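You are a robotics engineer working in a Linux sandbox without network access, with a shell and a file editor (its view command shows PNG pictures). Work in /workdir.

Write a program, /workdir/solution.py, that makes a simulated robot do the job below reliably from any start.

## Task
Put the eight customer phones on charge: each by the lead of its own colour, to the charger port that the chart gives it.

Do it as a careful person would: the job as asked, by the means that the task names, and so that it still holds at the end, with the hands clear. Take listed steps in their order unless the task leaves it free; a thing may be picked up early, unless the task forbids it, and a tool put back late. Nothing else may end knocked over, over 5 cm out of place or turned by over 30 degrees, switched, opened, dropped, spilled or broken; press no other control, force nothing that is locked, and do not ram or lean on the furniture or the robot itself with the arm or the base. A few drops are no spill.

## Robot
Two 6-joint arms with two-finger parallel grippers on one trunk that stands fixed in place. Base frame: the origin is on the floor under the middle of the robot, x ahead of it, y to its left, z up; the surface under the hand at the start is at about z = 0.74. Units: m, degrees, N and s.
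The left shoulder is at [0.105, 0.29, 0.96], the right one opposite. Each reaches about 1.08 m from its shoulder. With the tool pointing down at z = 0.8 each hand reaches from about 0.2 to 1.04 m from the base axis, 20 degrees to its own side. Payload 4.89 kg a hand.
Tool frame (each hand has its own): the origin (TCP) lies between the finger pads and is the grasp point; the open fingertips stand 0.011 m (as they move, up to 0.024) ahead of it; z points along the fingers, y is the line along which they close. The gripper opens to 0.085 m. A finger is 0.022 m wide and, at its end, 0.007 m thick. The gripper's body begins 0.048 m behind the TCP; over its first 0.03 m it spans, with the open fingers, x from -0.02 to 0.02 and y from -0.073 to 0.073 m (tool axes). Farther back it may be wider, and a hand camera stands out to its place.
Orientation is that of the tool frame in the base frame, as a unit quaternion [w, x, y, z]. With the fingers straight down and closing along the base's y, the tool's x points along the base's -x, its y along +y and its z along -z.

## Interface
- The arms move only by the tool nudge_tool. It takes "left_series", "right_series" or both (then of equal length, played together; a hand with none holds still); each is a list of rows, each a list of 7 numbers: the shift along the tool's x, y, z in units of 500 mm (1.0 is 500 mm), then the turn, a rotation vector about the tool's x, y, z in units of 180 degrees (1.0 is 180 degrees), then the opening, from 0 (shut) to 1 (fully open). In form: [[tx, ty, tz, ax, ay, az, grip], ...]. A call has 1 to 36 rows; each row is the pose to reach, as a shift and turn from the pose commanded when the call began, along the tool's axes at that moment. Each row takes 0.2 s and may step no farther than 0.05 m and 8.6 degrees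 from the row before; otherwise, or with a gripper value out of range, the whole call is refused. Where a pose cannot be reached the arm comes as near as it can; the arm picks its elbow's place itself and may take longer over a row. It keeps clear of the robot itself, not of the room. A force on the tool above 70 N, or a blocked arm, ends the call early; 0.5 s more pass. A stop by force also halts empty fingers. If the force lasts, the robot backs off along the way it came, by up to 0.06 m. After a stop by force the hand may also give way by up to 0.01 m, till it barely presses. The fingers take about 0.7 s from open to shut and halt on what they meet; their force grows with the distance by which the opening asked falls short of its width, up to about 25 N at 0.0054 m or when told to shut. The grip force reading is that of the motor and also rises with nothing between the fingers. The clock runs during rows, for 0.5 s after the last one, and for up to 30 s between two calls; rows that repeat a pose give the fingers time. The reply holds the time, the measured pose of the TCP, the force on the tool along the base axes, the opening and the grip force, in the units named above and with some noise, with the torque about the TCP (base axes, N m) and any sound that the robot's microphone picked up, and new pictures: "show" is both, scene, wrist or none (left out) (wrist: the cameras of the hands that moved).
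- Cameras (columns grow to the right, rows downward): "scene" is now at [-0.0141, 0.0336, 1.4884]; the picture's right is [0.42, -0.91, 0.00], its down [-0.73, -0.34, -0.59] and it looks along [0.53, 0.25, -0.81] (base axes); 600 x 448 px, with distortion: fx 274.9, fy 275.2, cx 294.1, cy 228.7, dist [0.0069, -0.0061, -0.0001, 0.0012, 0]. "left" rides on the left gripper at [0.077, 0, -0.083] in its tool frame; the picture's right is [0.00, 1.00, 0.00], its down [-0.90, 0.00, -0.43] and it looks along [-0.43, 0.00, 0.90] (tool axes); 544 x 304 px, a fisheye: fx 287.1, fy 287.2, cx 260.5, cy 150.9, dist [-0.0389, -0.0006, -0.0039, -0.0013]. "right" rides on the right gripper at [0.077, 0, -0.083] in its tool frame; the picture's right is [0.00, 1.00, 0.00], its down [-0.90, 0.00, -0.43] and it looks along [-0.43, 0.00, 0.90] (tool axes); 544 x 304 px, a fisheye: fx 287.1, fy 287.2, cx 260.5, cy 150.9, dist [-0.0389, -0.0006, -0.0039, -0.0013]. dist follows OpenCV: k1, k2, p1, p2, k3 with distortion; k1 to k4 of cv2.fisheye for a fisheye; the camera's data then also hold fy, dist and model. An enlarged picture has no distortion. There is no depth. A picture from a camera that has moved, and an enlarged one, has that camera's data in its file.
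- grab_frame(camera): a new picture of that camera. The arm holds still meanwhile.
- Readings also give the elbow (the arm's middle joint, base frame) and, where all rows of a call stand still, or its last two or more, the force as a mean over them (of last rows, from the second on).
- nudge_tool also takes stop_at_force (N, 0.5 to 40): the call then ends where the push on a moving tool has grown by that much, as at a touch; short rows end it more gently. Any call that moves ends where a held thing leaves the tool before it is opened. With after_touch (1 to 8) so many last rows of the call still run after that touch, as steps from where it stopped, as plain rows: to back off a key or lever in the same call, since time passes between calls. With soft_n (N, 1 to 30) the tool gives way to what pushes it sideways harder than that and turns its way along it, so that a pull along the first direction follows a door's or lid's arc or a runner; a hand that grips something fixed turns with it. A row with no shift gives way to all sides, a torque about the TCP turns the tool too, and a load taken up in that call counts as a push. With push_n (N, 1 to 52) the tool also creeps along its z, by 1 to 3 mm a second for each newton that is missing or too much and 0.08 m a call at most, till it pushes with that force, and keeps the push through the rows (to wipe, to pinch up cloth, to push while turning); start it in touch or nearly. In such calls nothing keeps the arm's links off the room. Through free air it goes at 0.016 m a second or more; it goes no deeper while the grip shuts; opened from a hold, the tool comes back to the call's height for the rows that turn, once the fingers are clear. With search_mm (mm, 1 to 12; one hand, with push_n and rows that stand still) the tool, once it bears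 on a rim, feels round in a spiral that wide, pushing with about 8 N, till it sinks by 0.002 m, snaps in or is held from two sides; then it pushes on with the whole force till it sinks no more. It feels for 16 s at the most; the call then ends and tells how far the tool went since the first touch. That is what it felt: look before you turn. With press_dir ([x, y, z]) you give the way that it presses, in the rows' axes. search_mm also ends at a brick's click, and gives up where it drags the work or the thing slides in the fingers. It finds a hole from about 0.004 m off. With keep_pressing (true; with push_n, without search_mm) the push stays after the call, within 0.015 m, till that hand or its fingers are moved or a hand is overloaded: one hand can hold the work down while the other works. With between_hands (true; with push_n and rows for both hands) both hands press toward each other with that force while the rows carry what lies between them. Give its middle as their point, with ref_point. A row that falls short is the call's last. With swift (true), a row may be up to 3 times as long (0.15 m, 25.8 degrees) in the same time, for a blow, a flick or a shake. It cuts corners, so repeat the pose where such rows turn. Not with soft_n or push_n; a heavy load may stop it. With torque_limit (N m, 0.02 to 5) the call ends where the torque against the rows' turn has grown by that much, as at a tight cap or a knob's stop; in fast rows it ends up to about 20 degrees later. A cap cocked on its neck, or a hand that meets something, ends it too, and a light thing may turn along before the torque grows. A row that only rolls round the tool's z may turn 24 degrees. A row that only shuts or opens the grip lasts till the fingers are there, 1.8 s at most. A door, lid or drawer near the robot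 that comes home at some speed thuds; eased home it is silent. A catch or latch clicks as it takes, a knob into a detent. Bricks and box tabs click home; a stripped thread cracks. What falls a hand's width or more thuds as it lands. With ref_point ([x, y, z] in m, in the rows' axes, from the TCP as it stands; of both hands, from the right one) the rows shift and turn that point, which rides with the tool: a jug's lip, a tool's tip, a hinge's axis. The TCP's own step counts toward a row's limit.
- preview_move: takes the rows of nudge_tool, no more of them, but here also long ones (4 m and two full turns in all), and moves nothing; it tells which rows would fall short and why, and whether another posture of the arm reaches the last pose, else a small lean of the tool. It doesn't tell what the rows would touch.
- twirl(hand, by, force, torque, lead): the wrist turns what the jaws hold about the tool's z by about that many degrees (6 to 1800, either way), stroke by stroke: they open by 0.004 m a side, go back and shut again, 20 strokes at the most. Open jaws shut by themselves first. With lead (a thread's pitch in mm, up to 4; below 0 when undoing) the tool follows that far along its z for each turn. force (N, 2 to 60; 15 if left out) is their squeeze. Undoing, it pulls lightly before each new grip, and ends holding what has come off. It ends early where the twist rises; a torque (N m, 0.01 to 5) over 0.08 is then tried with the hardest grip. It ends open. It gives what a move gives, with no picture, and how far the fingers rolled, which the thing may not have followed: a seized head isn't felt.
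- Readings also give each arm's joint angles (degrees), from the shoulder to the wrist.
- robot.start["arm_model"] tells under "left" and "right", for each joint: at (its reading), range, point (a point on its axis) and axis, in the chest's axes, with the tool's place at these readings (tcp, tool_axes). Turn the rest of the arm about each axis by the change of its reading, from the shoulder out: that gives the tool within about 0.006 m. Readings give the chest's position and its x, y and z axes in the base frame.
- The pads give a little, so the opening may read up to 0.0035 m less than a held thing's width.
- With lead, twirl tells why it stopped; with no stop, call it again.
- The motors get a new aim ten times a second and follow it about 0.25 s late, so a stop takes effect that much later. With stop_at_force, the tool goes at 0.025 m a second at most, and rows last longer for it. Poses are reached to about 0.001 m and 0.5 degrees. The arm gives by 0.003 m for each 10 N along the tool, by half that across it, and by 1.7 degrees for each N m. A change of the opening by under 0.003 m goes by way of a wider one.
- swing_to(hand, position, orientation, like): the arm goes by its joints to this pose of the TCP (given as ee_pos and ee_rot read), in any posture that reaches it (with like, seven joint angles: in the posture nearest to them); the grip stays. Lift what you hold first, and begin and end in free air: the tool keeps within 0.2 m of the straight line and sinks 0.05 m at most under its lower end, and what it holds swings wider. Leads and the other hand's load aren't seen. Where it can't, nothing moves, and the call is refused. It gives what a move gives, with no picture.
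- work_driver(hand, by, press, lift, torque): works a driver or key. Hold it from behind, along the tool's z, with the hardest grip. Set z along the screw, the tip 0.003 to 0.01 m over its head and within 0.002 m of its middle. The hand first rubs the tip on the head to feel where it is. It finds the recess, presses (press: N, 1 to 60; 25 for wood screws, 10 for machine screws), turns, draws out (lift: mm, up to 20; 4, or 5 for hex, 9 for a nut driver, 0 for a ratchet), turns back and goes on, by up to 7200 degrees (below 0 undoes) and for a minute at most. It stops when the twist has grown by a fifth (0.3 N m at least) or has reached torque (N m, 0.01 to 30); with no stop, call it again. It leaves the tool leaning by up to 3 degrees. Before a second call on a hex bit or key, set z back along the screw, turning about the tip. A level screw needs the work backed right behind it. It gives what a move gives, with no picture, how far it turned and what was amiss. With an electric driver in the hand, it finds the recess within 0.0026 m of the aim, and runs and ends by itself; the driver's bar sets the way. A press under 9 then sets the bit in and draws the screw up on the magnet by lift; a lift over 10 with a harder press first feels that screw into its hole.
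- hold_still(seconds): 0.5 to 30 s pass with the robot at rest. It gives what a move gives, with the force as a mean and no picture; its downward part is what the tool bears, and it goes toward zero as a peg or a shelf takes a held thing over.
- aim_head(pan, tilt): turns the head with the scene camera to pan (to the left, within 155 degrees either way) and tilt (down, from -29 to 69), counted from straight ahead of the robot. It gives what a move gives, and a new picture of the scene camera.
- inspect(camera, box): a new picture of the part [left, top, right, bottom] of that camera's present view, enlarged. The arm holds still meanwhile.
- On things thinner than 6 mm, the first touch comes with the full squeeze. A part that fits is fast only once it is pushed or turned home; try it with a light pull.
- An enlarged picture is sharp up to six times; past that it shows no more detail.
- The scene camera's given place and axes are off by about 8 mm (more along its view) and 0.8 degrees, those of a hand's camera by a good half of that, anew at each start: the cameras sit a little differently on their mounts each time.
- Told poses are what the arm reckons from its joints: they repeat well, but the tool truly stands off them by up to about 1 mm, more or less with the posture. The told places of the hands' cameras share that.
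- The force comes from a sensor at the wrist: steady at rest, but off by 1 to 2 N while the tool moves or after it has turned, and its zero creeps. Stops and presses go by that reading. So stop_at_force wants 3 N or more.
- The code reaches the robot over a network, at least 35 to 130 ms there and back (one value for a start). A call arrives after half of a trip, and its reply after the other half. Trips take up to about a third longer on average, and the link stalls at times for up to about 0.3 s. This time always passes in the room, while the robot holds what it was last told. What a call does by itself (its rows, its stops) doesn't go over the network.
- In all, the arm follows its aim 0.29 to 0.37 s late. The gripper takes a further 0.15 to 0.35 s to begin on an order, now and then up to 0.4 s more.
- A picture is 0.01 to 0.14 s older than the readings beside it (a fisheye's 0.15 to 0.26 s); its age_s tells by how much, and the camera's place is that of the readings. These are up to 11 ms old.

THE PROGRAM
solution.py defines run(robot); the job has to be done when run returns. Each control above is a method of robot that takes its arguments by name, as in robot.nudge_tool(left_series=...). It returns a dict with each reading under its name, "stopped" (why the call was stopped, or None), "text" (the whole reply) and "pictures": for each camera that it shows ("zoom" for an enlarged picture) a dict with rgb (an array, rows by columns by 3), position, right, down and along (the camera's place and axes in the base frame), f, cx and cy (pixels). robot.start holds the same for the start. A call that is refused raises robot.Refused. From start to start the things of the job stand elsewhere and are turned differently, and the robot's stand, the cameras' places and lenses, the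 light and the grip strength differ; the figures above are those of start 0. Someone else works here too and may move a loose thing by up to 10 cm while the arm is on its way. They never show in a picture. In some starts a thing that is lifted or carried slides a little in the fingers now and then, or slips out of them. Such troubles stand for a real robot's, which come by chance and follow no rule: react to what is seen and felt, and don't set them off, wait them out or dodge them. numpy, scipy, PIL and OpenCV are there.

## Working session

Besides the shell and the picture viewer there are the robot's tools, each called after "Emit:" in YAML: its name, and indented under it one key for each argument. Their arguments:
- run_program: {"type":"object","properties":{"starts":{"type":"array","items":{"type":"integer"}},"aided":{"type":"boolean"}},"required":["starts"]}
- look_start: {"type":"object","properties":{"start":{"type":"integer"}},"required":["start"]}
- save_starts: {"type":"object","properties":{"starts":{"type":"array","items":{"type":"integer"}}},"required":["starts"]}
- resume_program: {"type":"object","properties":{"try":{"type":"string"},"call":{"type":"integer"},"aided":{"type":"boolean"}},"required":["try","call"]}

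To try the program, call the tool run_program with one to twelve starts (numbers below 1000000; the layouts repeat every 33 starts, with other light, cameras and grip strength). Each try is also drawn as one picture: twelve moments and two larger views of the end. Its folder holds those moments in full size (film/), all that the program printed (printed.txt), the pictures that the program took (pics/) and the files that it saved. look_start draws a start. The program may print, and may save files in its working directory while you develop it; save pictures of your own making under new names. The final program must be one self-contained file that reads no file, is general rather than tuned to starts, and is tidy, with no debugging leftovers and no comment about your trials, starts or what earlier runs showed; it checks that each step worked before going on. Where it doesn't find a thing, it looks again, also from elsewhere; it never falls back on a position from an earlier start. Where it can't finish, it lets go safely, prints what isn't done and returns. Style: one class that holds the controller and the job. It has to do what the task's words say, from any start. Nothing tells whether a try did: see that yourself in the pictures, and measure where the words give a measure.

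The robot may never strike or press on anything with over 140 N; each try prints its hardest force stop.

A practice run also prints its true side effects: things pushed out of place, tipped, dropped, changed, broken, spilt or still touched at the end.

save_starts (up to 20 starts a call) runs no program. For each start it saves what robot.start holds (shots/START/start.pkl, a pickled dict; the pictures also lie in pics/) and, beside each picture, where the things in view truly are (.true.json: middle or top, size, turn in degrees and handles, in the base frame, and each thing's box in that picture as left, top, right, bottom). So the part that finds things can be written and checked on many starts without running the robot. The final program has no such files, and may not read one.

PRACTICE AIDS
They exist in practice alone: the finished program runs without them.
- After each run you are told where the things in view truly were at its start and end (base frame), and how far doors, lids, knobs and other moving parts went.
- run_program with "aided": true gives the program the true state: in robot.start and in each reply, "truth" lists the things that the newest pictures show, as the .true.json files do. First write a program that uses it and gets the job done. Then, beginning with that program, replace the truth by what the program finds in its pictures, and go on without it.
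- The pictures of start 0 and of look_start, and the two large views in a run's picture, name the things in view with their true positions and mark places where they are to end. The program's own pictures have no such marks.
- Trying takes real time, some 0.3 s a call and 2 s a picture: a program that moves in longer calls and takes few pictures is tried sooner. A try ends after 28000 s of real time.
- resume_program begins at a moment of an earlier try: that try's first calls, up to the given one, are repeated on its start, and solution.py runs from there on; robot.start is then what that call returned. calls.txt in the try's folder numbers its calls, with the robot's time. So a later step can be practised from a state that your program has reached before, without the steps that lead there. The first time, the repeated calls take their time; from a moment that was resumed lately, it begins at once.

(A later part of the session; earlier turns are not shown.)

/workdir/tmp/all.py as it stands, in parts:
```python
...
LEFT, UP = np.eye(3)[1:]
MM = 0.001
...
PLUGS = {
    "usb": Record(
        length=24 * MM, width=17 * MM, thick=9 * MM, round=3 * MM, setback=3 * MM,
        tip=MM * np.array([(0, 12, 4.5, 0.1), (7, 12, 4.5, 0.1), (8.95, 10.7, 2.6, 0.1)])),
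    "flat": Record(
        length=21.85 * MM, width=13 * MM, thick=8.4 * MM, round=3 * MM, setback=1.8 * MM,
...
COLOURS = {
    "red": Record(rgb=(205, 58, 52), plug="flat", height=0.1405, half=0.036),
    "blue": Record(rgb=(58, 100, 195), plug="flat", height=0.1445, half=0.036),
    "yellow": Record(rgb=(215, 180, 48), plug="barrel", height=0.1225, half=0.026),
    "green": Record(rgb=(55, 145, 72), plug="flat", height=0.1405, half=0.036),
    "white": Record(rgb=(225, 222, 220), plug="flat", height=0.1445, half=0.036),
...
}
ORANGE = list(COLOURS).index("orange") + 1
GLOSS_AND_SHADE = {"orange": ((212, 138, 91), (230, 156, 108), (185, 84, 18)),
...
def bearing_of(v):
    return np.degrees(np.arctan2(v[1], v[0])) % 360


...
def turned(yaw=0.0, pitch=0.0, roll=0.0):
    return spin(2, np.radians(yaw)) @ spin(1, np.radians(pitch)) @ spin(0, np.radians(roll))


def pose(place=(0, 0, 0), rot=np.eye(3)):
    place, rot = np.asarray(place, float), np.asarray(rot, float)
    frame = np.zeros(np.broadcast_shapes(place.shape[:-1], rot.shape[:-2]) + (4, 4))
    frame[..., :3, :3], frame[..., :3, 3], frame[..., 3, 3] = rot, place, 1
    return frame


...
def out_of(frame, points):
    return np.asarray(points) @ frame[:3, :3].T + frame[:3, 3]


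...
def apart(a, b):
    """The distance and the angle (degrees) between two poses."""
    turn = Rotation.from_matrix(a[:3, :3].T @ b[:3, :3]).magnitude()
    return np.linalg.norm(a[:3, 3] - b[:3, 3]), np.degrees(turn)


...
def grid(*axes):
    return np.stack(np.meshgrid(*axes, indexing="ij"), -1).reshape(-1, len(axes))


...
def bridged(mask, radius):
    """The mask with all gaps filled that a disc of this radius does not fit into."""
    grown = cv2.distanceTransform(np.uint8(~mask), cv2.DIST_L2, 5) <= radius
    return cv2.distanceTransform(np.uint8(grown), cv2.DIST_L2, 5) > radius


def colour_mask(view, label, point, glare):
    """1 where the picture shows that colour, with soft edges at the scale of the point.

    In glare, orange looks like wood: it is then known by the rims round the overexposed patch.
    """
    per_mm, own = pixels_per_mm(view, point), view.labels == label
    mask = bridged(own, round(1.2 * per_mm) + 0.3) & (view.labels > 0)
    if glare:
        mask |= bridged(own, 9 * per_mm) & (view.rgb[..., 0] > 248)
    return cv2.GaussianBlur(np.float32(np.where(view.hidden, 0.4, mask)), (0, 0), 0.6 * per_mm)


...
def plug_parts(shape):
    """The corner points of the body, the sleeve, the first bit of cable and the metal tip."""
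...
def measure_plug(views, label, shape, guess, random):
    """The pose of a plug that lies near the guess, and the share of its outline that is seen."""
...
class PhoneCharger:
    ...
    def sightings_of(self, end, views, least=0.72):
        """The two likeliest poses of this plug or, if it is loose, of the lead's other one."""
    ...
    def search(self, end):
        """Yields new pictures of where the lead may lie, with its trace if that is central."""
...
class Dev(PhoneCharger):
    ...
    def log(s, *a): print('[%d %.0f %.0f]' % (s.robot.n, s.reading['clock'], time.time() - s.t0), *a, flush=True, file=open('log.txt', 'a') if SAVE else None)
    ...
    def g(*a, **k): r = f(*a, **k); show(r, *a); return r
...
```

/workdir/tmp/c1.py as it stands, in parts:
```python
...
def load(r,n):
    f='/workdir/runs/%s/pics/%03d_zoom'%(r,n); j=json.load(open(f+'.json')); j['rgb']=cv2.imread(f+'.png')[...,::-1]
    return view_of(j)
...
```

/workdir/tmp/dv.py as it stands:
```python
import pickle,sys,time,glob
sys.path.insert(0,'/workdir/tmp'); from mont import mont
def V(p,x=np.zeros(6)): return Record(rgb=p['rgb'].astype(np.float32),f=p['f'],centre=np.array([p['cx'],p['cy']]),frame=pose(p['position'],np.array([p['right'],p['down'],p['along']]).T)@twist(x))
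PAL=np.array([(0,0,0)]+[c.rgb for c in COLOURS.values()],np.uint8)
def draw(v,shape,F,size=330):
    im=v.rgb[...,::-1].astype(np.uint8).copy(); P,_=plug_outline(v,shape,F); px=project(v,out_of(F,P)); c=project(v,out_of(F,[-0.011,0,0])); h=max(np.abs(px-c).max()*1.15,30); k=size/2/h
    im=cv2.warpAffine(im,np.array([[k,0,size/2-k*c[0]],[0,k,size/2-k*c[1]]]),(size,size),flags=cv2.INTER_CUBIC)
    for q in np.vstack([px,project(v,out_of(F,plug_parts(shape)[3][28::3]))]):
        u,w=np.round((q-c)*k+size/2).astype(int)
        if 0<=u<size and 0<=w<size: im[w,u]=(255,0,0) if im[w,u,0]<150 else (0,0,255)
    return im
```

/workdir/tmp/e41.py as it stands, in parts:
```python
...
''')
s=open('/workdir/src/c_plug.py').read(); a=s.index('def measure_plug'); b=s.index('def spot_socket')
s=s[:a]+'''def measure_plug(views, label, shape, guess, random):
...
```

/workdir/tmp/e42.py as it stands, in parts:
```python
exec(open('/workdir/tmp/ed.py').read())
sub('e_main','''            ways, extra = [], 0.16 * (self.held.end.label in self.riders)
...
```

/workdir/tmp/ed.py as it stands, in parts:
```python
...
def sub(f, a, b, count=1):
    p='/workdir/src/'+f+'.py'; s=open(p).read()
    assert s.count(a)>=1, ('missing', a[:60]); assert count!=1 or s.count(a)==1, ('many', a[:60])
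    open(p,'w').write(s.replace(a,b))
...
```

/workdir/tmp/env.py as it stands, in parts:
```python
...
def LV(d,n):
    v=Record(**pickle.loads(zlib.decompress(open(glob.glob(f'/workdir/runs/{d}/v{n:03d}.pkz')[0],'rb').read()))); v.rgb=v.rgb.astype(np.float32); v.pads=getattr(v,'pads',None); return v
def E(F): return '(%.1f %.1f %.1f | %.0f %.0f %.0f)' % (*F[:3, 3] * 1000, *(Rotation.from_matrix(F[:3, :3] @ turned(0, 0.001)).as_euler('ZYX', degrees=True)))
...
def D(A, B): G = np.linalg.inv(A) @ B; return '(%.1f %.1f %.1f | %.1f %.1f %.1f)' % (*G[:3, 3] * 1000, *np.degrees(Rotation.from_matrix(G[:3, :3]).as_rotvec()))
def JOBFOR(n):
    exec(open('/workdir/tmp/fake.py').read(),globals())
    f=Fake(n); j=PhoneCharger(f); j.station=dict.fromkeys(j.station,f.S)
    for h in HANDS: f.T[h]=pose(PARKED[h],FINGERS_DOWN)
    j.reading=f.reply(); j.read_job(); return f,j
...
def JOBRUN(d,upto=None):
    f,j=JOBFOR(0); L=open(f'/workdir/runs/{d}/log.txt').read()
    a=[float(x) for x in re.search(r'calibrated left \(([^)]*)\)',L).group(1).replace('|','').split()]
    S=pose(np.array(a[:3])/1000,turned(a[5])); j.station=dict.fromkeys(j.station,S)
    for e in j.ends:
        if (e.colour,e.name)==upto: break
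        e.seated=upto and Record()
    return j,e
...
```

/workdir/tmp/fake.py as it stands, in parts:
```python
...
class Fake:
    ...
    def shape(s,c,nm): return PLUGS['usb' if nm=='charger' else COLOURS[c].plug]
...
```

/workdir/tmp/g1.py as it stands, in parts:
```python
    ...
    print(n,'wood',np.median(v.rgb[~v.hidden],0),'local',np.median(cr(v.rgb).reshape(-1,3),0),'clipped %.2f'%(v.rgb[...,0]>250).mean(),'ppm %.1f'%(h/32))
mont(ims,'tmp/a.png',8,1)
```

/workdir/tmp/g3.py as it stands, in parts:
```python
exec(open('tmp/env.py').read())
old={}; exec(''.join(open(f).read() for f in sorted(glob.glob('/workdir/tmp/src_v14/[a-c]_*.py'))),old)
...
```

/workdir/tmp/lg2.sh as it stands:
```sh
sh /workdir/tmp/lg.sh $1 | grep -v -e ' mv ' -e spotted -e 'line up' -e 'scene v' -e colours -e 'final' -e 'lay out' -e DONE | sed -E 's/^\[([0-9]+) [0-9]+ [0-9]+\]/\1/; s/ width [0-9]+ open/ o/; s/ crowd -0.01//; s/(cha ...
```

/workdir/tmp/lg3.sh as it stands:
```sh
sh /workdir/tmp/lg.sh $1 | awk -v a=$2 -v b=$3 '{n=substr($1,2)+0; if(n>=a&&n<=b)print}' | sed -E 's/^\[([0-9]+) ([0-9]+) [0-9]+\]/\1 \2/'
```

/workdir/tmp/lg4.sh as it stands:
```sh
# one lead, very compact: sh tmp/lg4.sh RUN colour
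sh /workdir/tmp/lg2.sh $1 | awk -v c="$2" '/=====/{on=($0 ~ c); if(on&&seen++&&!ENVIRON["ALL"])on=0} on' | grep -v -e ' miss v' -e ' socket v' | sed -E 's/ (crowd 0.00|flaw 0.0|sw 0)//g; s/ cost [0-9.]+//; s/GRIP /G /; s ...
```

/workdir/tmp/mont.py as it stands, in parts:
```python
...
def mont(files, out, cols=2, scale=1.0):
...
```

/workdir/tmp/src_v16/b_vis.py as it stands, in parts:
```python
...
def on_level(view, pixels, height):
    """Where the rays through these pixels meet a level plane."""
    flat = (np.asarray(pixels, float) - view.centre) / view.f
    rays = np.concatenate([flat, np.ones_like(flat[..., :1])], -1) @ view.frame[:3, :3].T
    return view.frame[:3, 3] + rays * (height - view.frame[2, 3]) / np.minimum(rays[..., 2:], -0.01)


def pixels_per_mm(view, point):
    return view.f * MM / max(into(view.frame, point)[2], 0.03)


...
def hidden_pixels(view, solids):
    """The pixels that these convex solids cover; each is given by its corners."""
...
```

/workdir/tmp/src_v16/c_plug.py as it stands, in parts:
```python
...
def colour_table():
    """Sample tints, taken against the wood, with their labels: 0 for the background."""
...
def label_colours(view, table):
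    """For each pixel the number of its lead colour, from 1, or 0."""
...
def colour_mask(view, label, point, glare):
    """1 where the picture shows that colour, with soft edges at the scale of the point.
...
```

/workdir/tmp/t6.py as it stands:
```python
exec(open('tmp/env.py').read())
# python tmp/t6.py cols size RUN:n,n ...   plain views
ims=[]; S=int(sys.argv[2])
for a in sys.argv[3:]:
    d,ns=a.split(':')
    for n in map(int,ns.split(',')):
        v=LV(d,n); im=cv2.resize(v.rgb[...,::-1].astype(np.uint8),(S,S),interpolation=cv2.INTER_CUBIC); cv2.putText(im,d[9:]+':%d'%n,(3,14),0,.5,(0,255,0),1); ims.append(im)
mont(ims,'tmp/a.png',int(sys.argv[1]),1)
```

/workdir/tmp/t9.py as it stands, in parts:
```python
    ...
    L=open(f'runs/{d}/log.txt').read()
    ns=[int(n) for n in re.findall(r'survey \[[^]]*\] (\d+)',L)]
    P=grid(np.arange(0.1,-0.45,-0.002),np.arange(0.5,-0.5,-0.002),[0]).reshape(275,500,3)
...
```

```bash
cd /workdir; cat > tmp/v1.py <<'E'
exec(open('tmp/env.py').read())
ims=[]; pal=np.array([(0,0,0)]+[c.rgb[::-1] for c in COLOURS.values()],np.uint8); T=colour_table()
for n,(px,py) in ((103,(325,193)),(107,(352,237)),(111,(302,201)),(114,(298,222)),(120,(327,314)),(123,(293,298))):
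    v=LV('033_start429',n); s=v.rgb.shape[0]/400; x,y=int(px*s),int(py*s); r=int(40*s)
    v.colours=label_colours(v,T); v.labels=v.colours*~v.hidden
    mid=on_level(v,np.array([x,y]),0.0)
    m=colour_mask(v,ORANGE,mid,True)
    col=[v.rgb[...,::-1].astype(np.uint8),pal[v.labels],np.repeat((m*255).astype(np.uint8)[...,None],3,2)]
    ims.append(np.vstack([cv2.resize(c[y-r:y+r,x-r:x+r],(220,220),interpolation=cv2.INTER_NEAREST) for c in col]))
    print(n,v.rgb.shape,v.rgb[y-2:y+3,x-5:x].mean((0,1)).round(),v.rgb[y+40:y+50,x-5:x].mean((0,1)).round(),pixels_per_mm(v,mid))
cv2.imwrite('tmp/a.png',np.hstack(ims))
E
python tmp/v1.py; sed -n '/^def plug_likeness/,/^def spot_plugs/p' src/c_plug.py; sed -n '/^def tint/,/^def spot_station/p' src/b_vis.py
```

```text
103 (544, 544, 3) [254. 253. 182.] [253. 236. 167.] 1.3939227865422024
107 (544, 544, 3) [255. 252. 165.] [254. 253. 180.] 1.261899840759848
111 (544, 544, 3) [254. 246. 178.] [253. 214. 158.] 1.3044164531379294
114 (544, 544, 3) [254. 253. 173.] [254. 220. 157.] 1.3148822230051624
120 (544, 544, 3) [254. 240. 151.] [254. 245. 172.] 1.2797639927772684
123 (544, 544, 3) [254. 226. 141.] [254. 238. 168.] 1.3002944361656426
def plug_likeness(views, masks, shape, frames):
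    """How well plug poses match the masks of its colour: 1 at best."""
    score, place, axis = 0.0, frames[:, :3, 3], frames[:, :3, 0]
    for view, mask in zip(views, masks):
        rim = max(1.1, 2.2 / pixels_per_mm(view, place[0])) * MM
        sight = unit(place - view.frame[:3, 3])
        across = unit(np.cross(axis, sight))

        def reach(way):
            return (abs((way * frames[:, :3, 1]).sum(1)) * (shape.width / 2 - shape.round)
                    + abs((way * frames[:, :3, 2]).sum(1)) * (shape.thick / 2 - shape.round)
                    + shape.round)

        half, slant = reach(across), np.minimum(abs((axis * sight).sum(1)), 0.9)
        end = (reach(np.cross(axis, across)) * slant + rim) / np.sqrt(1 - slant ** 2)
        rear, zero = -shape.length, 0 * half
        stations = np.linspace(-MM, rear + MM, 5)
        inner = [(x + zero, s * (half - MM)) for x in stations for s in (-1, -0.5, 0.5, 1)]
        inner += [(rear - x * MM + zero, zero) for x in (3, 5, 7, 9, 11)]
        outer = [(x + zero, s * (half + rim)) for x in stations for s in (-1, 1)]
        outer += [(end + shape.pale * shape.tip[-1, 0], s * half) for s in (-0.6, -0.2, 0.2, 0.6)]
        outer += [(end + MM, s * (half - 0.5 * MM)) for s in (-1, 1)]
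        outer += [(rear - end - x * MM, s * (SLEEVE.wide + rim) + zero)
                  for x in (0, 1.5, 4) for s in (-1, 1)]
        for sign, spots in ((1, inner), (-1, outer)):
            points = np.array([place + x[:, None] * axis + y[:, None] * across for x, y in spots])
            score = score + sign * sample(mask, project(view, points)).mean(0)
    return score / len(views)


def search_plug(views, masks, shape, guess, spread, random):
    """The best matching pose near a guess; spread is along and about the plug's own axes."""
    best, body = guess[None], plug_parts(shape)[0][::3]
    for scale in (1.0, 0.7, 0.5, 0.35, 0.25, 0.17, 0.1, 0.05):
        tries = np.vstack([best, about_middle(best[random.integers(len(best), size=1200)], shape,
                                              random.normal(size=(1200, 6)) * spread * scale)])
        lowest = carried(tries, body)[..., 2].min(1)
        score = (plug_likeness(views, masks, shape, tries) - 0.25 * tries[:, 2, 0] ** 2
                 - np.maximum(-30 * (lowest + MM), np.minimum(4 * abs(lowest), 0.06)))
        best = tries[np.argsort(-score)[:25]]
    return best[0], score.max()


def spot_plugs(view, label, shape, random):
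def tint(rgb):
    """Logarithmic colour: red against green, blue against green, and brightness."""
    log = np.log(np.asarray(rgb, np.float32) + 8)
    return np.stack([log[..., 0] - log[..., 1], log[..., 2] - log[..., 1], log.mean(-1)], -1)


def spot_station(view):
```

View /workdir/tmp/a.png

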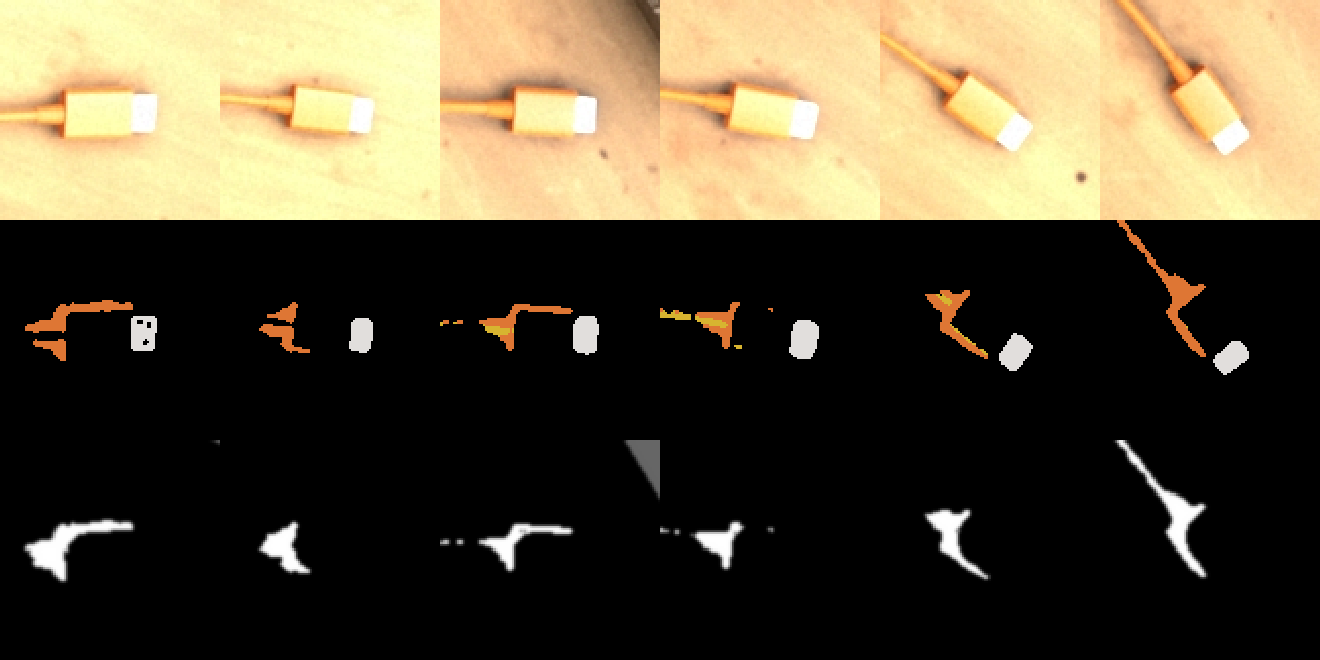

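```bash
cd /workdir; sed -n '/^def hidden_pixels/,/^def beyond_desk/p' src/b_vis.py; cat > tmp/e1.py <<'E'
exec(open('/workdir/tmp/ed.py').read())
sub('a_geom','ORANGE = list(COLOURS).index("orange") + 1','WHITE, ORANGE = (list(COLOURS).index(name) + 1 for name in ("white", "orange"))')
sub('c_plug','''def colour_mask(view, label, point, glare):''','''def bodies_behind_tips(view, own):
    """The pixels of USB plugs that lie between a bright metal tip and a sleeve of this mask."""
    shape, bodies = PLUGS["usb"], []
    stats, middles = cv2.connectedComponentsWithStats(np.uint8(view.labels == WHITE))[2:]
    places = on_level(view, np.argwhere(own)[:, ::-1], shape.thick / 2)
    for area, tip in zip(stats[:, 4], on_level(view, middles, 6.5 * MM) - 2 * MM * UP):
        square_mm = pixels_per_mm(view, tip) ** 2
        if 45 < area / square_mm < 150:
            sleeve = places[abs(np.linalg.norm(places - tip, axis=1) - 0.035) < 5 * MM]
            if len(sleeve) > 6 * square_mm and np.linalg.norm(sleeve.std(0)) < 7 * MM:
                plug = pose(tip, turned(bearing_of(tip - sleeve.mean(0)))) @ pose([-5 * MM, 0, 0])
                bodies.append(out_of(plug, plug_parts(shape)[0]))
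    return hidden_pixels(view, bodies, 0)


def colour_mask(view, label, point, glare):''')
sub('c_plug','''mask |= bridged(own, 9 * per_mm) & (view.rgb[..., 0] > 248)''','''filled = bridged(own, 9 * per_mm) | bodies_behind_tips(view, own)
        mask |= filled & (view.rgb[..., 0] > 248)''')
sub('c_plug',"it is then known by the rims round the overexposed patch.","it is then known by what lies round the overexposed patch.")
E
python tmp/e1.py; ls runs | grep -c start; for r in 026 027 028 029 030 031 032 033; do echo $r $(ls runs/${r}_*/v050.pkz 2>/dev/null | wc -l); done; df -h /workdir | tail -1
```

```text
def hidden_pixels(view, solids):
    """The pixels that these convex solids cover; each is given by its corners."""
    hidden = np.zeros(view.rgb.shape[:2], np.uint8)
    for corners in solids:
        depths = into(view.frame, corners)[:, 2] - 0.02
        cuts = [a + (b - a) * ahead / (ahead - behind)
                for (a, ahead), (b, behind) in product(zip(corners, depths), repeat=2)
                if ahead > 0 >= behind]
        if depths.max() > 0:
            pixels = project(view, np.vstack([corners[depths > 0], *cuts]))
            cv2.fillConvexPoly(hidden, cv2.convexHull(pixels.astype(np.int32)), 1)
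    return cv2.dilate(hidden, np.ones((5, 5))) > 0


def beyond_desk(view):
211
026 12
027 12
028 0
029 0
030 0
031 12
032 12
033 12
/dev/vda        252G   25G   58G  30% /
```

```bash
cd /workdir; cat > tmp/e2.py <<'E'
exec(open('/workdir/tmp/ed.py').read())
fn2='''def bodies_behind_tips(view, own):
    """The pixels of USB plugs that lie between a bright metal tip and a sleeve of this mask."""
    bodies, face = [], grid([-28, -6], [-7.5, 7.5], [-2, 1.5]) * MM
    stats, middles = cv2.connectedComponentsWithStats(np.uint8(view.labels == WHITE))[2:]
    places = on_level(view, np.argwhere(own)[:, ::-1], 4.5 * MM)
    for area, tip in zip(stats[:, 4], on_level(view, middles, 6.5 * MM)):
        square_mm = pixels_per_mm(view, tip) ** 2
        if 45 < area / square_mm < 150:
            sleeve = places[abs(np.linalg.norm(places - tip, axis=1) - 0.035) < 5 * MM]
            if len(sleeve) > 6 * square_mm and np.linalg.norm(sleeve.std(0)) < 7 * MM:
                bodies.append(out_of(pose(tip, turned(bearing_of(tip - sleeve.mean(0)))), face))
    return hidden_pixels(view, bodies)


'''
s=open('/workdir/src/c_plug.py').read(); a=s.index('def bodies_behind_tips'); b=s.index('def colour_mask'); open('/workdir/src/c_plug.py','w').write(s[:a]+fn2+s[b:])
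E
python tmp/e2.py; cat > tmp/v2.py <<'E'
exec(open('tmp/env.py').read())
import os
ims=[]; rng=np.random.default_rng(0); tot=0
for d in sorted(glob.glob('runs/03[123]_*')+glob.glob('runs/02[67]_*')):
    L=open(d+'/log.txt').read(); d=d[5:]
    m=re.search(r'===== orange(.*?)(DONE|FAILED) orange',L,re.S)
    if not m: continue
    ns=sorted({int(x) for x in re.findall(r'survey \[[^]]*\] (\d+)',m.group(1))}|{int(x) for g in re.findall(r'measured \[([^]]*)\]',m.group(1)) for x in g.split(',')})
    out=[]
    for n in ns:
        v=LV(d,n); tot+=1
        own=v.labels==ORANGE; b=bodies_behind_tips(v,own)&(v.rgb[...,0]>248)
        if (b&~own).sum()>0.3*max(b.sum(),1) and b.sum()>150:
            y,x=np.argwhere(b).mean(0).astype(int); r=int(np.sqrt(b.sum())*1.6)
            im=v.rgb[...,::-1].astype(np.uint8).copy(); cv2.drawContours(im,cv2.findContours(np.uint8(b),0,1)[0],-1,(255,0,0),1)
            im=cv2.copyMakeBorder(im,r,r,r,r,0)[y:y+2*r,x:x+2*r]; im=cv2.resize(im,(130,130),interpolation=cv2.INTER_AREA); cv2.putText(im,d[9:]+':%d'%n,(2,11),0,.4,(0,90,0),1); ims.append(im); out.append(n)
print(tot,len(ims)); mont(ims,'tmp/a.png',11,1)
E
python tmp/v2.py
```

```text
525 37
```

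View /workdir/tmp/a.png

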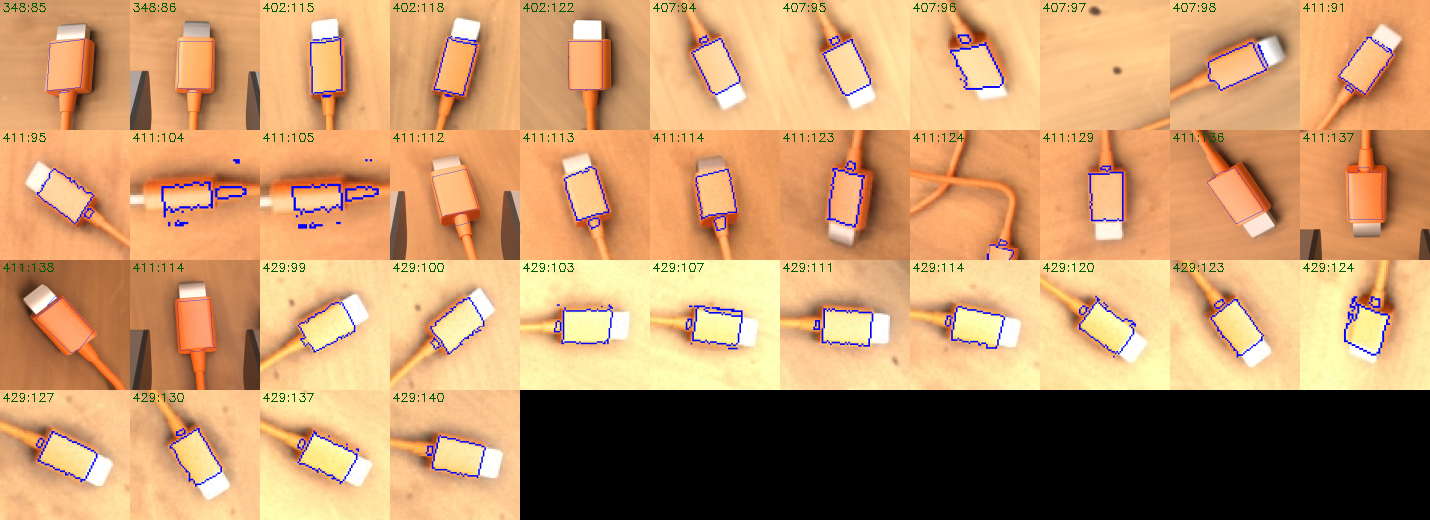

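```bash
cd /workdir; cat > tmp/v3.py <<'E'
exec(open('tmp/env.py').read())
f,j=JOBFOR(0); end=[e for e in j.ends if e.colour=='orange'][0]
for d,ns in (('033_start429',(99,100,103,104,107,111,114,117,120,123,124,127,130,134,137,140)),('03?_start407',(94,96,97)),('032_start411',(91,104,105,124))):
    for n in ns:
        try: v=LV(d,n)
        except Exception as e: print(d,n,'x'); continue
        if not hasattr(v,'labels'): continue
        t=time.time(); s=j.sightings_of(end,[v]); print(d[9:],n,*[w.name[:2]+E(p) for w,p in s],'%.1fs'%(time.time()-t))
E
python tmp/v3.py
```

```text
429 99 ch(-27.9 -231.2 5.0 | 19 0 0) 0.1s
429 100 ch(-29.2 -230.5 5.0 | 20 0 0) ph(-236.3 -157.1 5.0 | 87 0 -0) 0.2s
429 103 ch(-127.3 -491.9 5.0 | -67 0 0) 0.1s
429 104 ph(-172.3 -163.5 5.0 | 70 0 -0) ch(-172.3 -162.5 5.0 | 72 0 90) 0.2s
429 107 ch(-129.4 -388.5 5.0 | -78 0 0) ph(-128.1 -50.0 5.0 | 80 0 0) 0.2s
429 111 ch(-70.6 -81.4 5.0 | -41 0 -0) ph(-135.5 169.7 5.0 | 67 0 0) 0.2s
429 114 ch(-115.1 -35.9 5.0 | -68 0 0) ph(-93.4 248.6 5.0 | 60 0 0) 0.2s
429 117 ph(-91.6 261.6 5.0 | 60 0 0) ch(-91.5 262.1 5.0 | 60 0 90) 0.2s
429 120 ch(-167.5 -109.7 5.0 | -91 0 0) ph(-127.1 239.4 5.0 | 82 0 0) 0.2s
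429 123 ch(-155.7 -83.6 5.0 | -92 0 0) 0.1s
429 124 ch(-153.7 -87.8 5.0 | -89 0 90) ph(-117.5 260.5 5.0 | 78 0 0) 0.2s
429 127 ph(-111.6 277.0 5.0 | 78 0 0) ch(-121.1 -41.3 5.0 | -76 0 -0) 0.2s
429 130 ch(-121.7 -40.6 5.0 | -78 0 0) ph(-109.4 238.0 5.0 | 104 0 -0) 0.2s
429 134 ph(-132.0 218.3 5.0 | 79 0 0) ch(-132.1 221.1 5.0 | 81 -0 90) 0.2s
429 137 ch(-131.4 -99.8 5.0 | -81 0 -0) ph(-110.3 237.1 5.0 | 98 0 0) 0.2s
429 140 ch(-102.7 -34.9 5.0 | -63 0 0) ph(-161.5 265.5 5.0 | 99 0 0) 0.2s
407 96 0.0s
407 97 0.0s
411 91 0.0s
411 105 0.0s
411 124 0.1s
```

```bash
cd /workdir; ls -d runs/*start407* runs/*start411* runs/*start402* runs/*start348*; cat tmp/v2.py | head -8; sed -n '/^def bodies_behind_tips/,/^def ring/p' src/c_plug.py; grep -n "===== orange\|DONE orange" runs/*start407*/log.txt runs/*start411*/log.txt | head
```

```text
runs/026_start348
runs/031_start402
runs/031_start407
runs/031_start411
runs/032_start407
runs/032_start411
exec(open('tmp/env.py').read())
import os
ims=[]; rng=np.random.default_rng(0); tot=0
for d in sorted(glob.glob('runs/03[123]_*')+glob.glob('runs/02[67]_*')):
    L=open(d+'/log.txt').read(); d=d[5:]
    m=re.search(r'===== orange(.*?)(DONE|FAILED) orange',L,re.S)
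    if not m: continue
    ns=sorted({int(x) for x in re.findall(r'survey \[[^]]*\] (\d+)',m.group(1))}|{int(x) for g in re.findall(r'measured \[([^]]*)\]',m.group(1)) for x in g.split(',')})
def bodies_behind_tips(view, own):
    """The pixels of USB plugs that lie between a bright metal tip and a sleeve of this mask."""
    bodies, face = [], grid([-28, -6], [-7.5, 7.5], [-2, 1.5]) * MM
    stats, middles = cv2.connectedComponentsWithStats(np.uint8(view.labels == WHITE))[2:]
    places = on_level(view, np.argwhere(own)[:, ::-1], 4.5 * MM)
    for area, tip in zip(stats[:, 4], on_level(view, middles, 6.5 * MM)):
        square_mm = pixels_per_mm(view, tip) ** 2
        if 45 < area / square_mm < 150:
            sleeve = places[abs(np.linalg.norm(places - tip, axis=1) - 0.035) < 5 * MM]
            if len(sleeve) > 6 * square_mm and np.linalg.norm(sleeve.std(0)) < 7 * MM:
                bodies.append(out_of(pose(tip, turned(bearing_of(tip - sleeve.mean(0)))), face))
    return hidden_pixels(view, bodies)


def colour_mask(view, label, point, glare):
    """1 where the picture shows that colour, with soft edges at the scale of the point.

    In glare, orange looks like wood: it is then known by what lies round the overexposed patch.
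    """
    per_mm, own = pixels_per_mm(view, point), view.labels == label
    mask = bridged(own, round(1.2 * per_mm) + 0.3) & (view.labels > 0)
    if glare:
        filled = bridged(own, 9 * per_mm) | bodies_behind_tips(view, own)
        mask |= filled & (view.rgb[..., 0] > 248)
    return cv2.GaussianBlur(np.float32(np.where(view.hidden, 0.4, mask)), (0, 0), 0.6 * per_mm)


def ring(x, width, thick, corner):
runs/031_start407/log.txt:408:[338 648 1327] ===== orange
runs/031_start407/log.txt:497:[412 793 1600] DONE orange
runs/032_start407/log.txt:379:[316 601 1035] ===== orange
runs/032_start407/log.txt:428:[354 678 1168] DONE orange
runs/031_start411/log.txt:378:[319 619 1268] ===== orange
runs/031_start411/log.txt:876:[702 1369 2745] ===== orange
runs/031_start411/log.txt:1192:[964 1907 3700] ===== orange
runs/031_start411/log.txt:1262:[1021 2023 3927] DONE orange
runs/032_start411/log.txt:482:[410 824 1417] ===== orange
runs/032_start411/log.txt:640:[528 1064 1858] DONE orange
```

```bash
cd /workdir; cat > tmp/v3.py <<'E'
exec(open('tmp/env.py').read())
f,j=JOBFOR(0); end=[e for e in j.ends if e.colour=='orange'][0]
new=bodies_behind_tips
for d,ns in (('031_start407',(94,96,97)),('031_start411',(91,95,104,105,113,124,129)),('031_start402',(115,118))):
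    for n in ns:
        v=LV(d,n)
        if not hasattr(v,'labels'): continue
        out=[]
        for g in (lambda v,o:o&False,new):
            bodies_behind_tips=g; out+=[w.name[:2]+E(p) for w,p in j.sightings_of(end,[v])]+['=>']
        print(d[9:],n,*out)
# close measurements old vs new
for d in ('026_start348','031_start411','031_start402','031_start407','032_start411','033_start429'):
    L=open('runs/'+d+'/log.txt').read(); m=re.search(r'===== orange(.*?)(DONE|FAILED) orange',L,re.S).group(1)
    M=pickle.load(open(f'runs/{d}/marks.pkl','rb'))
    for g,sh in re.findall(r'measured \[([^]]*)\] \([^)]*\) ([0-9.]+)',m):
        ns=[int(x) for x in g.split(',')]; vs=[LV(d,n) for n in ns]
        if not any(new(v,v.labels==ORANGE).any() for v in vs): continue
        mk=[k for k in M if k[0]==ns][0]; bodies_behind_tips=new
        p,s=measure_plug(vs,ORANGE,Record(**mk[1]),mk[2],j.random)
        if abs(s-float(sh))>0.04 or apart(p,mk[2])[0]>0.001: print(d,ns,'w%.0f'%(mk[1]['width']*1000),sh,'%.2f'%s,D(mk[2],p))
E
python tmp/v3.py
```

```text
407 94 ph(-165.2 -153.5 5.0 | 71 0 -0) ch(-165.2 -152.9 5.0 | 72 0 90) => ch(-131.0 -415.7 5.0 | -84 0 -0) ph(-165.5 -153.4 5.0 | 72 0 -0) =>
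407 96 ph(-162.3 -151.1 5.0 | 67 0 0) => ch(-130.6 -412.0 5.0 | -91 0 0) ph(-162.5 -151.1 5.0 | 68 0 -0) =>
407 97 => ch(-131.8 -85.5 5.0 | 93 0 -0) ph(-214.8 -200.9 5.0 | 103 0 -0) =>
411 91 => ch(-199.3 -415.7 5.0 | -117 0 0) =>
411 95 ph(-203.9 -57.2 5.0 | 55 0 -0) ch(-203.8 -56.7 5.0 | 56 -0 90) => ch(-71.4 -308.3 5.0 | -26 0 0) ph(-203.8 -57.2 5.0 | 55 0 0) =>
411 104 => ph(-175.3 -119.3 5.0 | -110 0 0) ch(-175.4 -118.6 5.0 | -112 0 90) =>
411 105 => ph(-174.6 -117.8 5.0 | -110 0 0) ch(-175.1 -119.0 5.0 | -111 0 90) =>
411 113 => ch(-240.2 -162.4 5.0 | -94 0 0) =>
411 124 => ch(-146.9 -45.8 5.0 | 19 0 0) ph(-240.4 -140.7 5.0 | -127 0 0) =>
411 129 => ch(-114.6 -300.0 5.0 | -15 0 0) =>
402 115 ph(-93.7 2.4 5.0 | 98 0 0) ch(-94.0 0.7 5.0 | 101 0 90) => ch(-115.9 -353.5 5.0 | -98 0 0) ph(-93.6 2.4 5.0 | 98 0 0) =>
402 118 ph(-116.4 26.1 5.0 | 102 0 0) ch(-138.5 -329.7 5.0 | -101 0 0) => ch(-138.2 -330.1 5.0 | -100 0 -0) ph(-116.4 26.0 5.0 | 102 0 0) =>
031_start411 [111, 112] w17 0.00 0.93 (3.2 -0.7 -1.3 | -5.2 10.6 -4.7)
031_start411 [119, 120] w10 0.93 0.61 (0.0 -0.1 -0.0 | -0.3 0.7 -1.0)
```

```bash
cd /workdir; ALL=1 sh tmp/lg4.sh 033_start429 pink | cut -c1-600; python tmp/t6.py 4 380 033_start429:156,157,158,159,160,162,164,166
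```

```text
594 ===== pink
598 m154 (182 -164 4.2 | 102 0 0) .94 ; G d1 s50 x1 flaw .3 k0
605 hv155 .97 ; T3(2.8) ; sv [-.18 -.11] 156 ; sv [-.18 -.11] 157 ; sv [-.19 .] 158 ; sv [-.19 .] 159 ; sv [-.08 -.24] 160 ;
635 UNPLUG
649 m169 (-96 -59 7.7 | -63 0 56) .96
651 m170 (-96 -59 7.6 | -63 0 56) .96 ; G d0 s108 x1 flaw 1.7 k50
657 TIMEOUT
658 END seated 12 pics 171 real 2419 lay:reph T:the_fingers_did_not CABLE:orch lay:orca lay:orph lay:orph lay:orph lay:orph lay:orph lay:orph lay:orph lay:orph lay:orph lay:orph lay:orph lay:orph lay:orph UNPLUG:pich T
```

View /workdir/tmp/a.png

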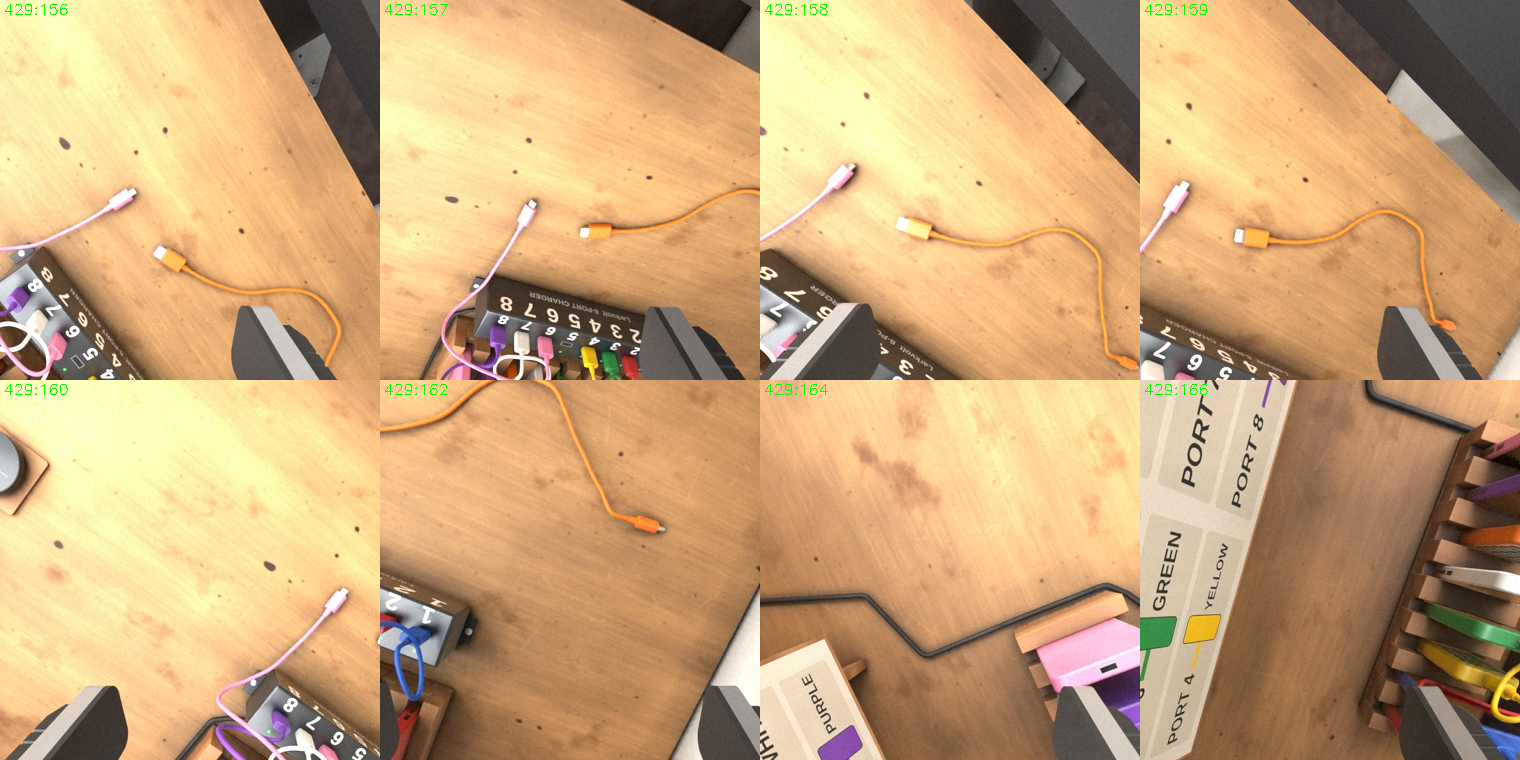

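```bash
cd /workdir; grep -E "spotted v(156|157|158|159|160|161) " runs/033_start429/log.txt | cut -c1-200; cat > tmp/v1.py <<'E'
exec(open('tmp/env.py').read())
ims=[]; pal=np.array([(0,0,0)]+[c.rgb[::-1] for c in COLOURS.values()],np.uint8); T=colour_table()
for n,(px,py) in ((156,(122,200)),(157,(147,215)),(158,(82,177)),(159,(41,198)),(160,(336,222))):
    v=LV('033_start429',n); s=v.rgb.shape[0]/380; x,y=int(px*s),int(py*s); r=int(30*s)
    v.colours=label_colours(v,T); v.labels=v.colours*~v.hidden
    mid=on_level(v,np.array([x,y]),0.0)
    m=colour_mask(v,8,mid,True)
    col=[v.rgb[...,::-1].astype(np.uint8),pal[v.labels],np.repeat((m*255).astype(np.uint8)[...,None],3,2)]
    ims.append(np.vstack([cv2.resize(c[y-r:y+r,x-r:x+r],(200,200),interpolation=cv2.INTER_NEAREST) for c in col]))
    w=v.labels[y-r:y+r,x-r:x+r]==WHITE; print(n,np.percentile(v.rgb[y-r:y+r,x-r:x+r][w],[10,30,50,70,90],axis=0).round().tolist(),v.rgb[y+40:y+50,x-5:x].mean((0,1)).round())
cv2.imwrite('tmp/a.png',np.hstack(ims))
E
python tmp/v1.py; ALL=1 sh tmp/lg4.sh 033_start429 white | cut -c1-600;  ALL=1 sh tmp/lg4.sh 033_start429 yellow | cut -c1-600; sh tmp/lg3.sh 033_start429 184 192 | cut -c1-330
```

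```text
[619 1230 2294]  spotted v159 w13 0.58(-135.9 -112.2 5.0 | 167 0 90)
156 [[251.0, 237.0, 243.0], [255.0, 251.0, 253.0], [255.0, 253.0, 255.0], [255.0, 255.0, 255.0], [255.0, 255.0, 255.0]] [250. 193. 137.]
157 [[252.0, 243.0, 250.0], [255.0, 251.0, 254.0], [255.0, 253.0, 255.0], [255.0, 255.0, 255.0], [255.0, 255.0, 255.0]] [254. 200. 139.]
158 [[252.0, 246.0, 237.0], [255.0, 252.0, 252.0], [255.0, 254.0, 254.0], [255.0, 255.0, 255.0], [255.0, 255.0, 255.0]] [255. 214. 160.]
159 [[252.0, 244.0, 246.0], [255.0, 252.0, 253.0], [255.0, 254.0, 255.0], [255.0, 255.0, 255.0], [255.0, 255.0, 255.0]] [235. 180. 126.]
160 [[252.0, 246.0, 248.0], [255.0, 252.0, 253.0], [255.0, 254.0, 255.0], [255.0, 255.0, 255.0], [255.0, 255.0, 255.0]] [236. 179. 123.]
281 ===== white ; sv [-.08 -.24] 86
287 m88 (-169 -174 4.7 | 93 -0 2) .94 ; G d0 s85 x1 k2
300 m90 (-168 8.2 4.3 | 90 11 -1) .92 ; G d1 s42 x1 k-1
307 hv91 .89 ; T3(1.8) ; sv [-.19 -.11] 92
319 m94 (-143 -138 6.0 | -171 1 113) .92 ; G d1 s65 x1 flaw 3.1 k113
325 hv95 .80 ; T6(-.5)
333 FLUSH white phone (-.5 1.9 .3 | .0 .1 -3.0) (-.8 1.9 .5 | -.1 .1 -4.9)
557 ===== white
594 ===== white
149 ===== yellow
153 m54 (54 200 5.0 | -126 0 0) .00 ; G None
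157 m56 (85 178 5.0 | -124 0 0) .00 ; G None ; sv [.11 .25] 57 ; sv [.23 .22] 58 ; sv [.24 .23] 59
167 m61 (167 195 4.4 | -149 0 -1) .87
169 m62 (167 195 4.4 | -149 0 -0) .88 ; G d0 s96 x1 crowd .10 flaw 4.1 k-0 sw -40
172 TROUBLE the fingers did not close on it ; sv [.18 .2] 63
180 m65 (161 197 4.1 | -158 -0 -2) .95
182 m66 (161 197 3.9 | -158 0 -2) .94 ; G d0 s85 x-1 crowd .02 flaw 3.7 k-2 sw -30
195 m68 (-216 114 5.6 | 137 -2 -1) .77
195 m68 (-207 118 2.3 | 58 34 -63) .47
197 m69 (-216 114 5.2 | 137 -2 -4) .81 ; G d1 s35 x1 flaw .3 k-4
204 hv70 .92 ; T3(3.0) ; sv [-.19 -.02] 71
216 m73 (-227 -85 5.3 | -164 -0 15) .97 ; G d1 s42 x1 k15
222 hv74 .75 ; T2(-1.0)
226 FLUSH yellow phone (-1.0 .5 -.9 | -.3 .4 .1) (-.8 .7 -.0 | -.2 .0 .1)
281 ===== yellow
337 ===== yellow
557 ===== yellow
594 ===== yellow
184 339 mv l 4 (176.8 201.8 24.7 | 172 -5 -0) err [0.3 0.2 0. ] F [-3. 3. 2.1] w 43.5 
185 345 mv l 1 (176.7 201.8 24.6 | 172 -5 -0) err [ 0.2 0.2 -0.1] F [-3. 2.5 1.9] w 22.0 
185 345 lay out
186 347 mv l 3 (179.4 201.4 75.1 | 172 -5 -0) err [ 0.2 -0. 0.6] F [-2.6 3.2 1.7] w 22.0 
188 360 mv l 58 (-210.6 121.4 36.8 | 116 -5 2) err [-0.7 1. 0.6] F [-2. 3. 2.2] w 17.2 
189 362 mv l 3 (-208.2 120.2 33.4 | 116 -5 2) err [ 1.7 -0.2 7.2] F [-3.5 2.2 2.4] w 0.0 stops so far: 1, the hardest at 70 N S3 the force on the tool passed its limit at 70 N (the readings are from after the stop)
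190 364 mv l 1 (-208.0 120.1 33.2 | 116 -5 2) err [ 0.2 -0.1 -0.2] F [-1.9 2.2 1.6] w 44.0 stops so far: 1, the hardest at 70 N
191 366 mv l 3 (-208.5 118.7 75.3 | 116 -5 2) err [-0.9 0.3 -0.8] F [-2.2 2.2 1. ] w 44.0 stops so far: 1, the hardest at 70 N
191 366 line up yellow charger (-217.6 134.5 4.5 | 116 0 0)
192 372 mv l 31 (-226.8 47.1 67.3 | -46 45 16) err [ 0.6 0.3 -0.6] F [ 1.2 -0.8 2.5] w 40.7 stops so far: 1, the hardest at 70 N
```

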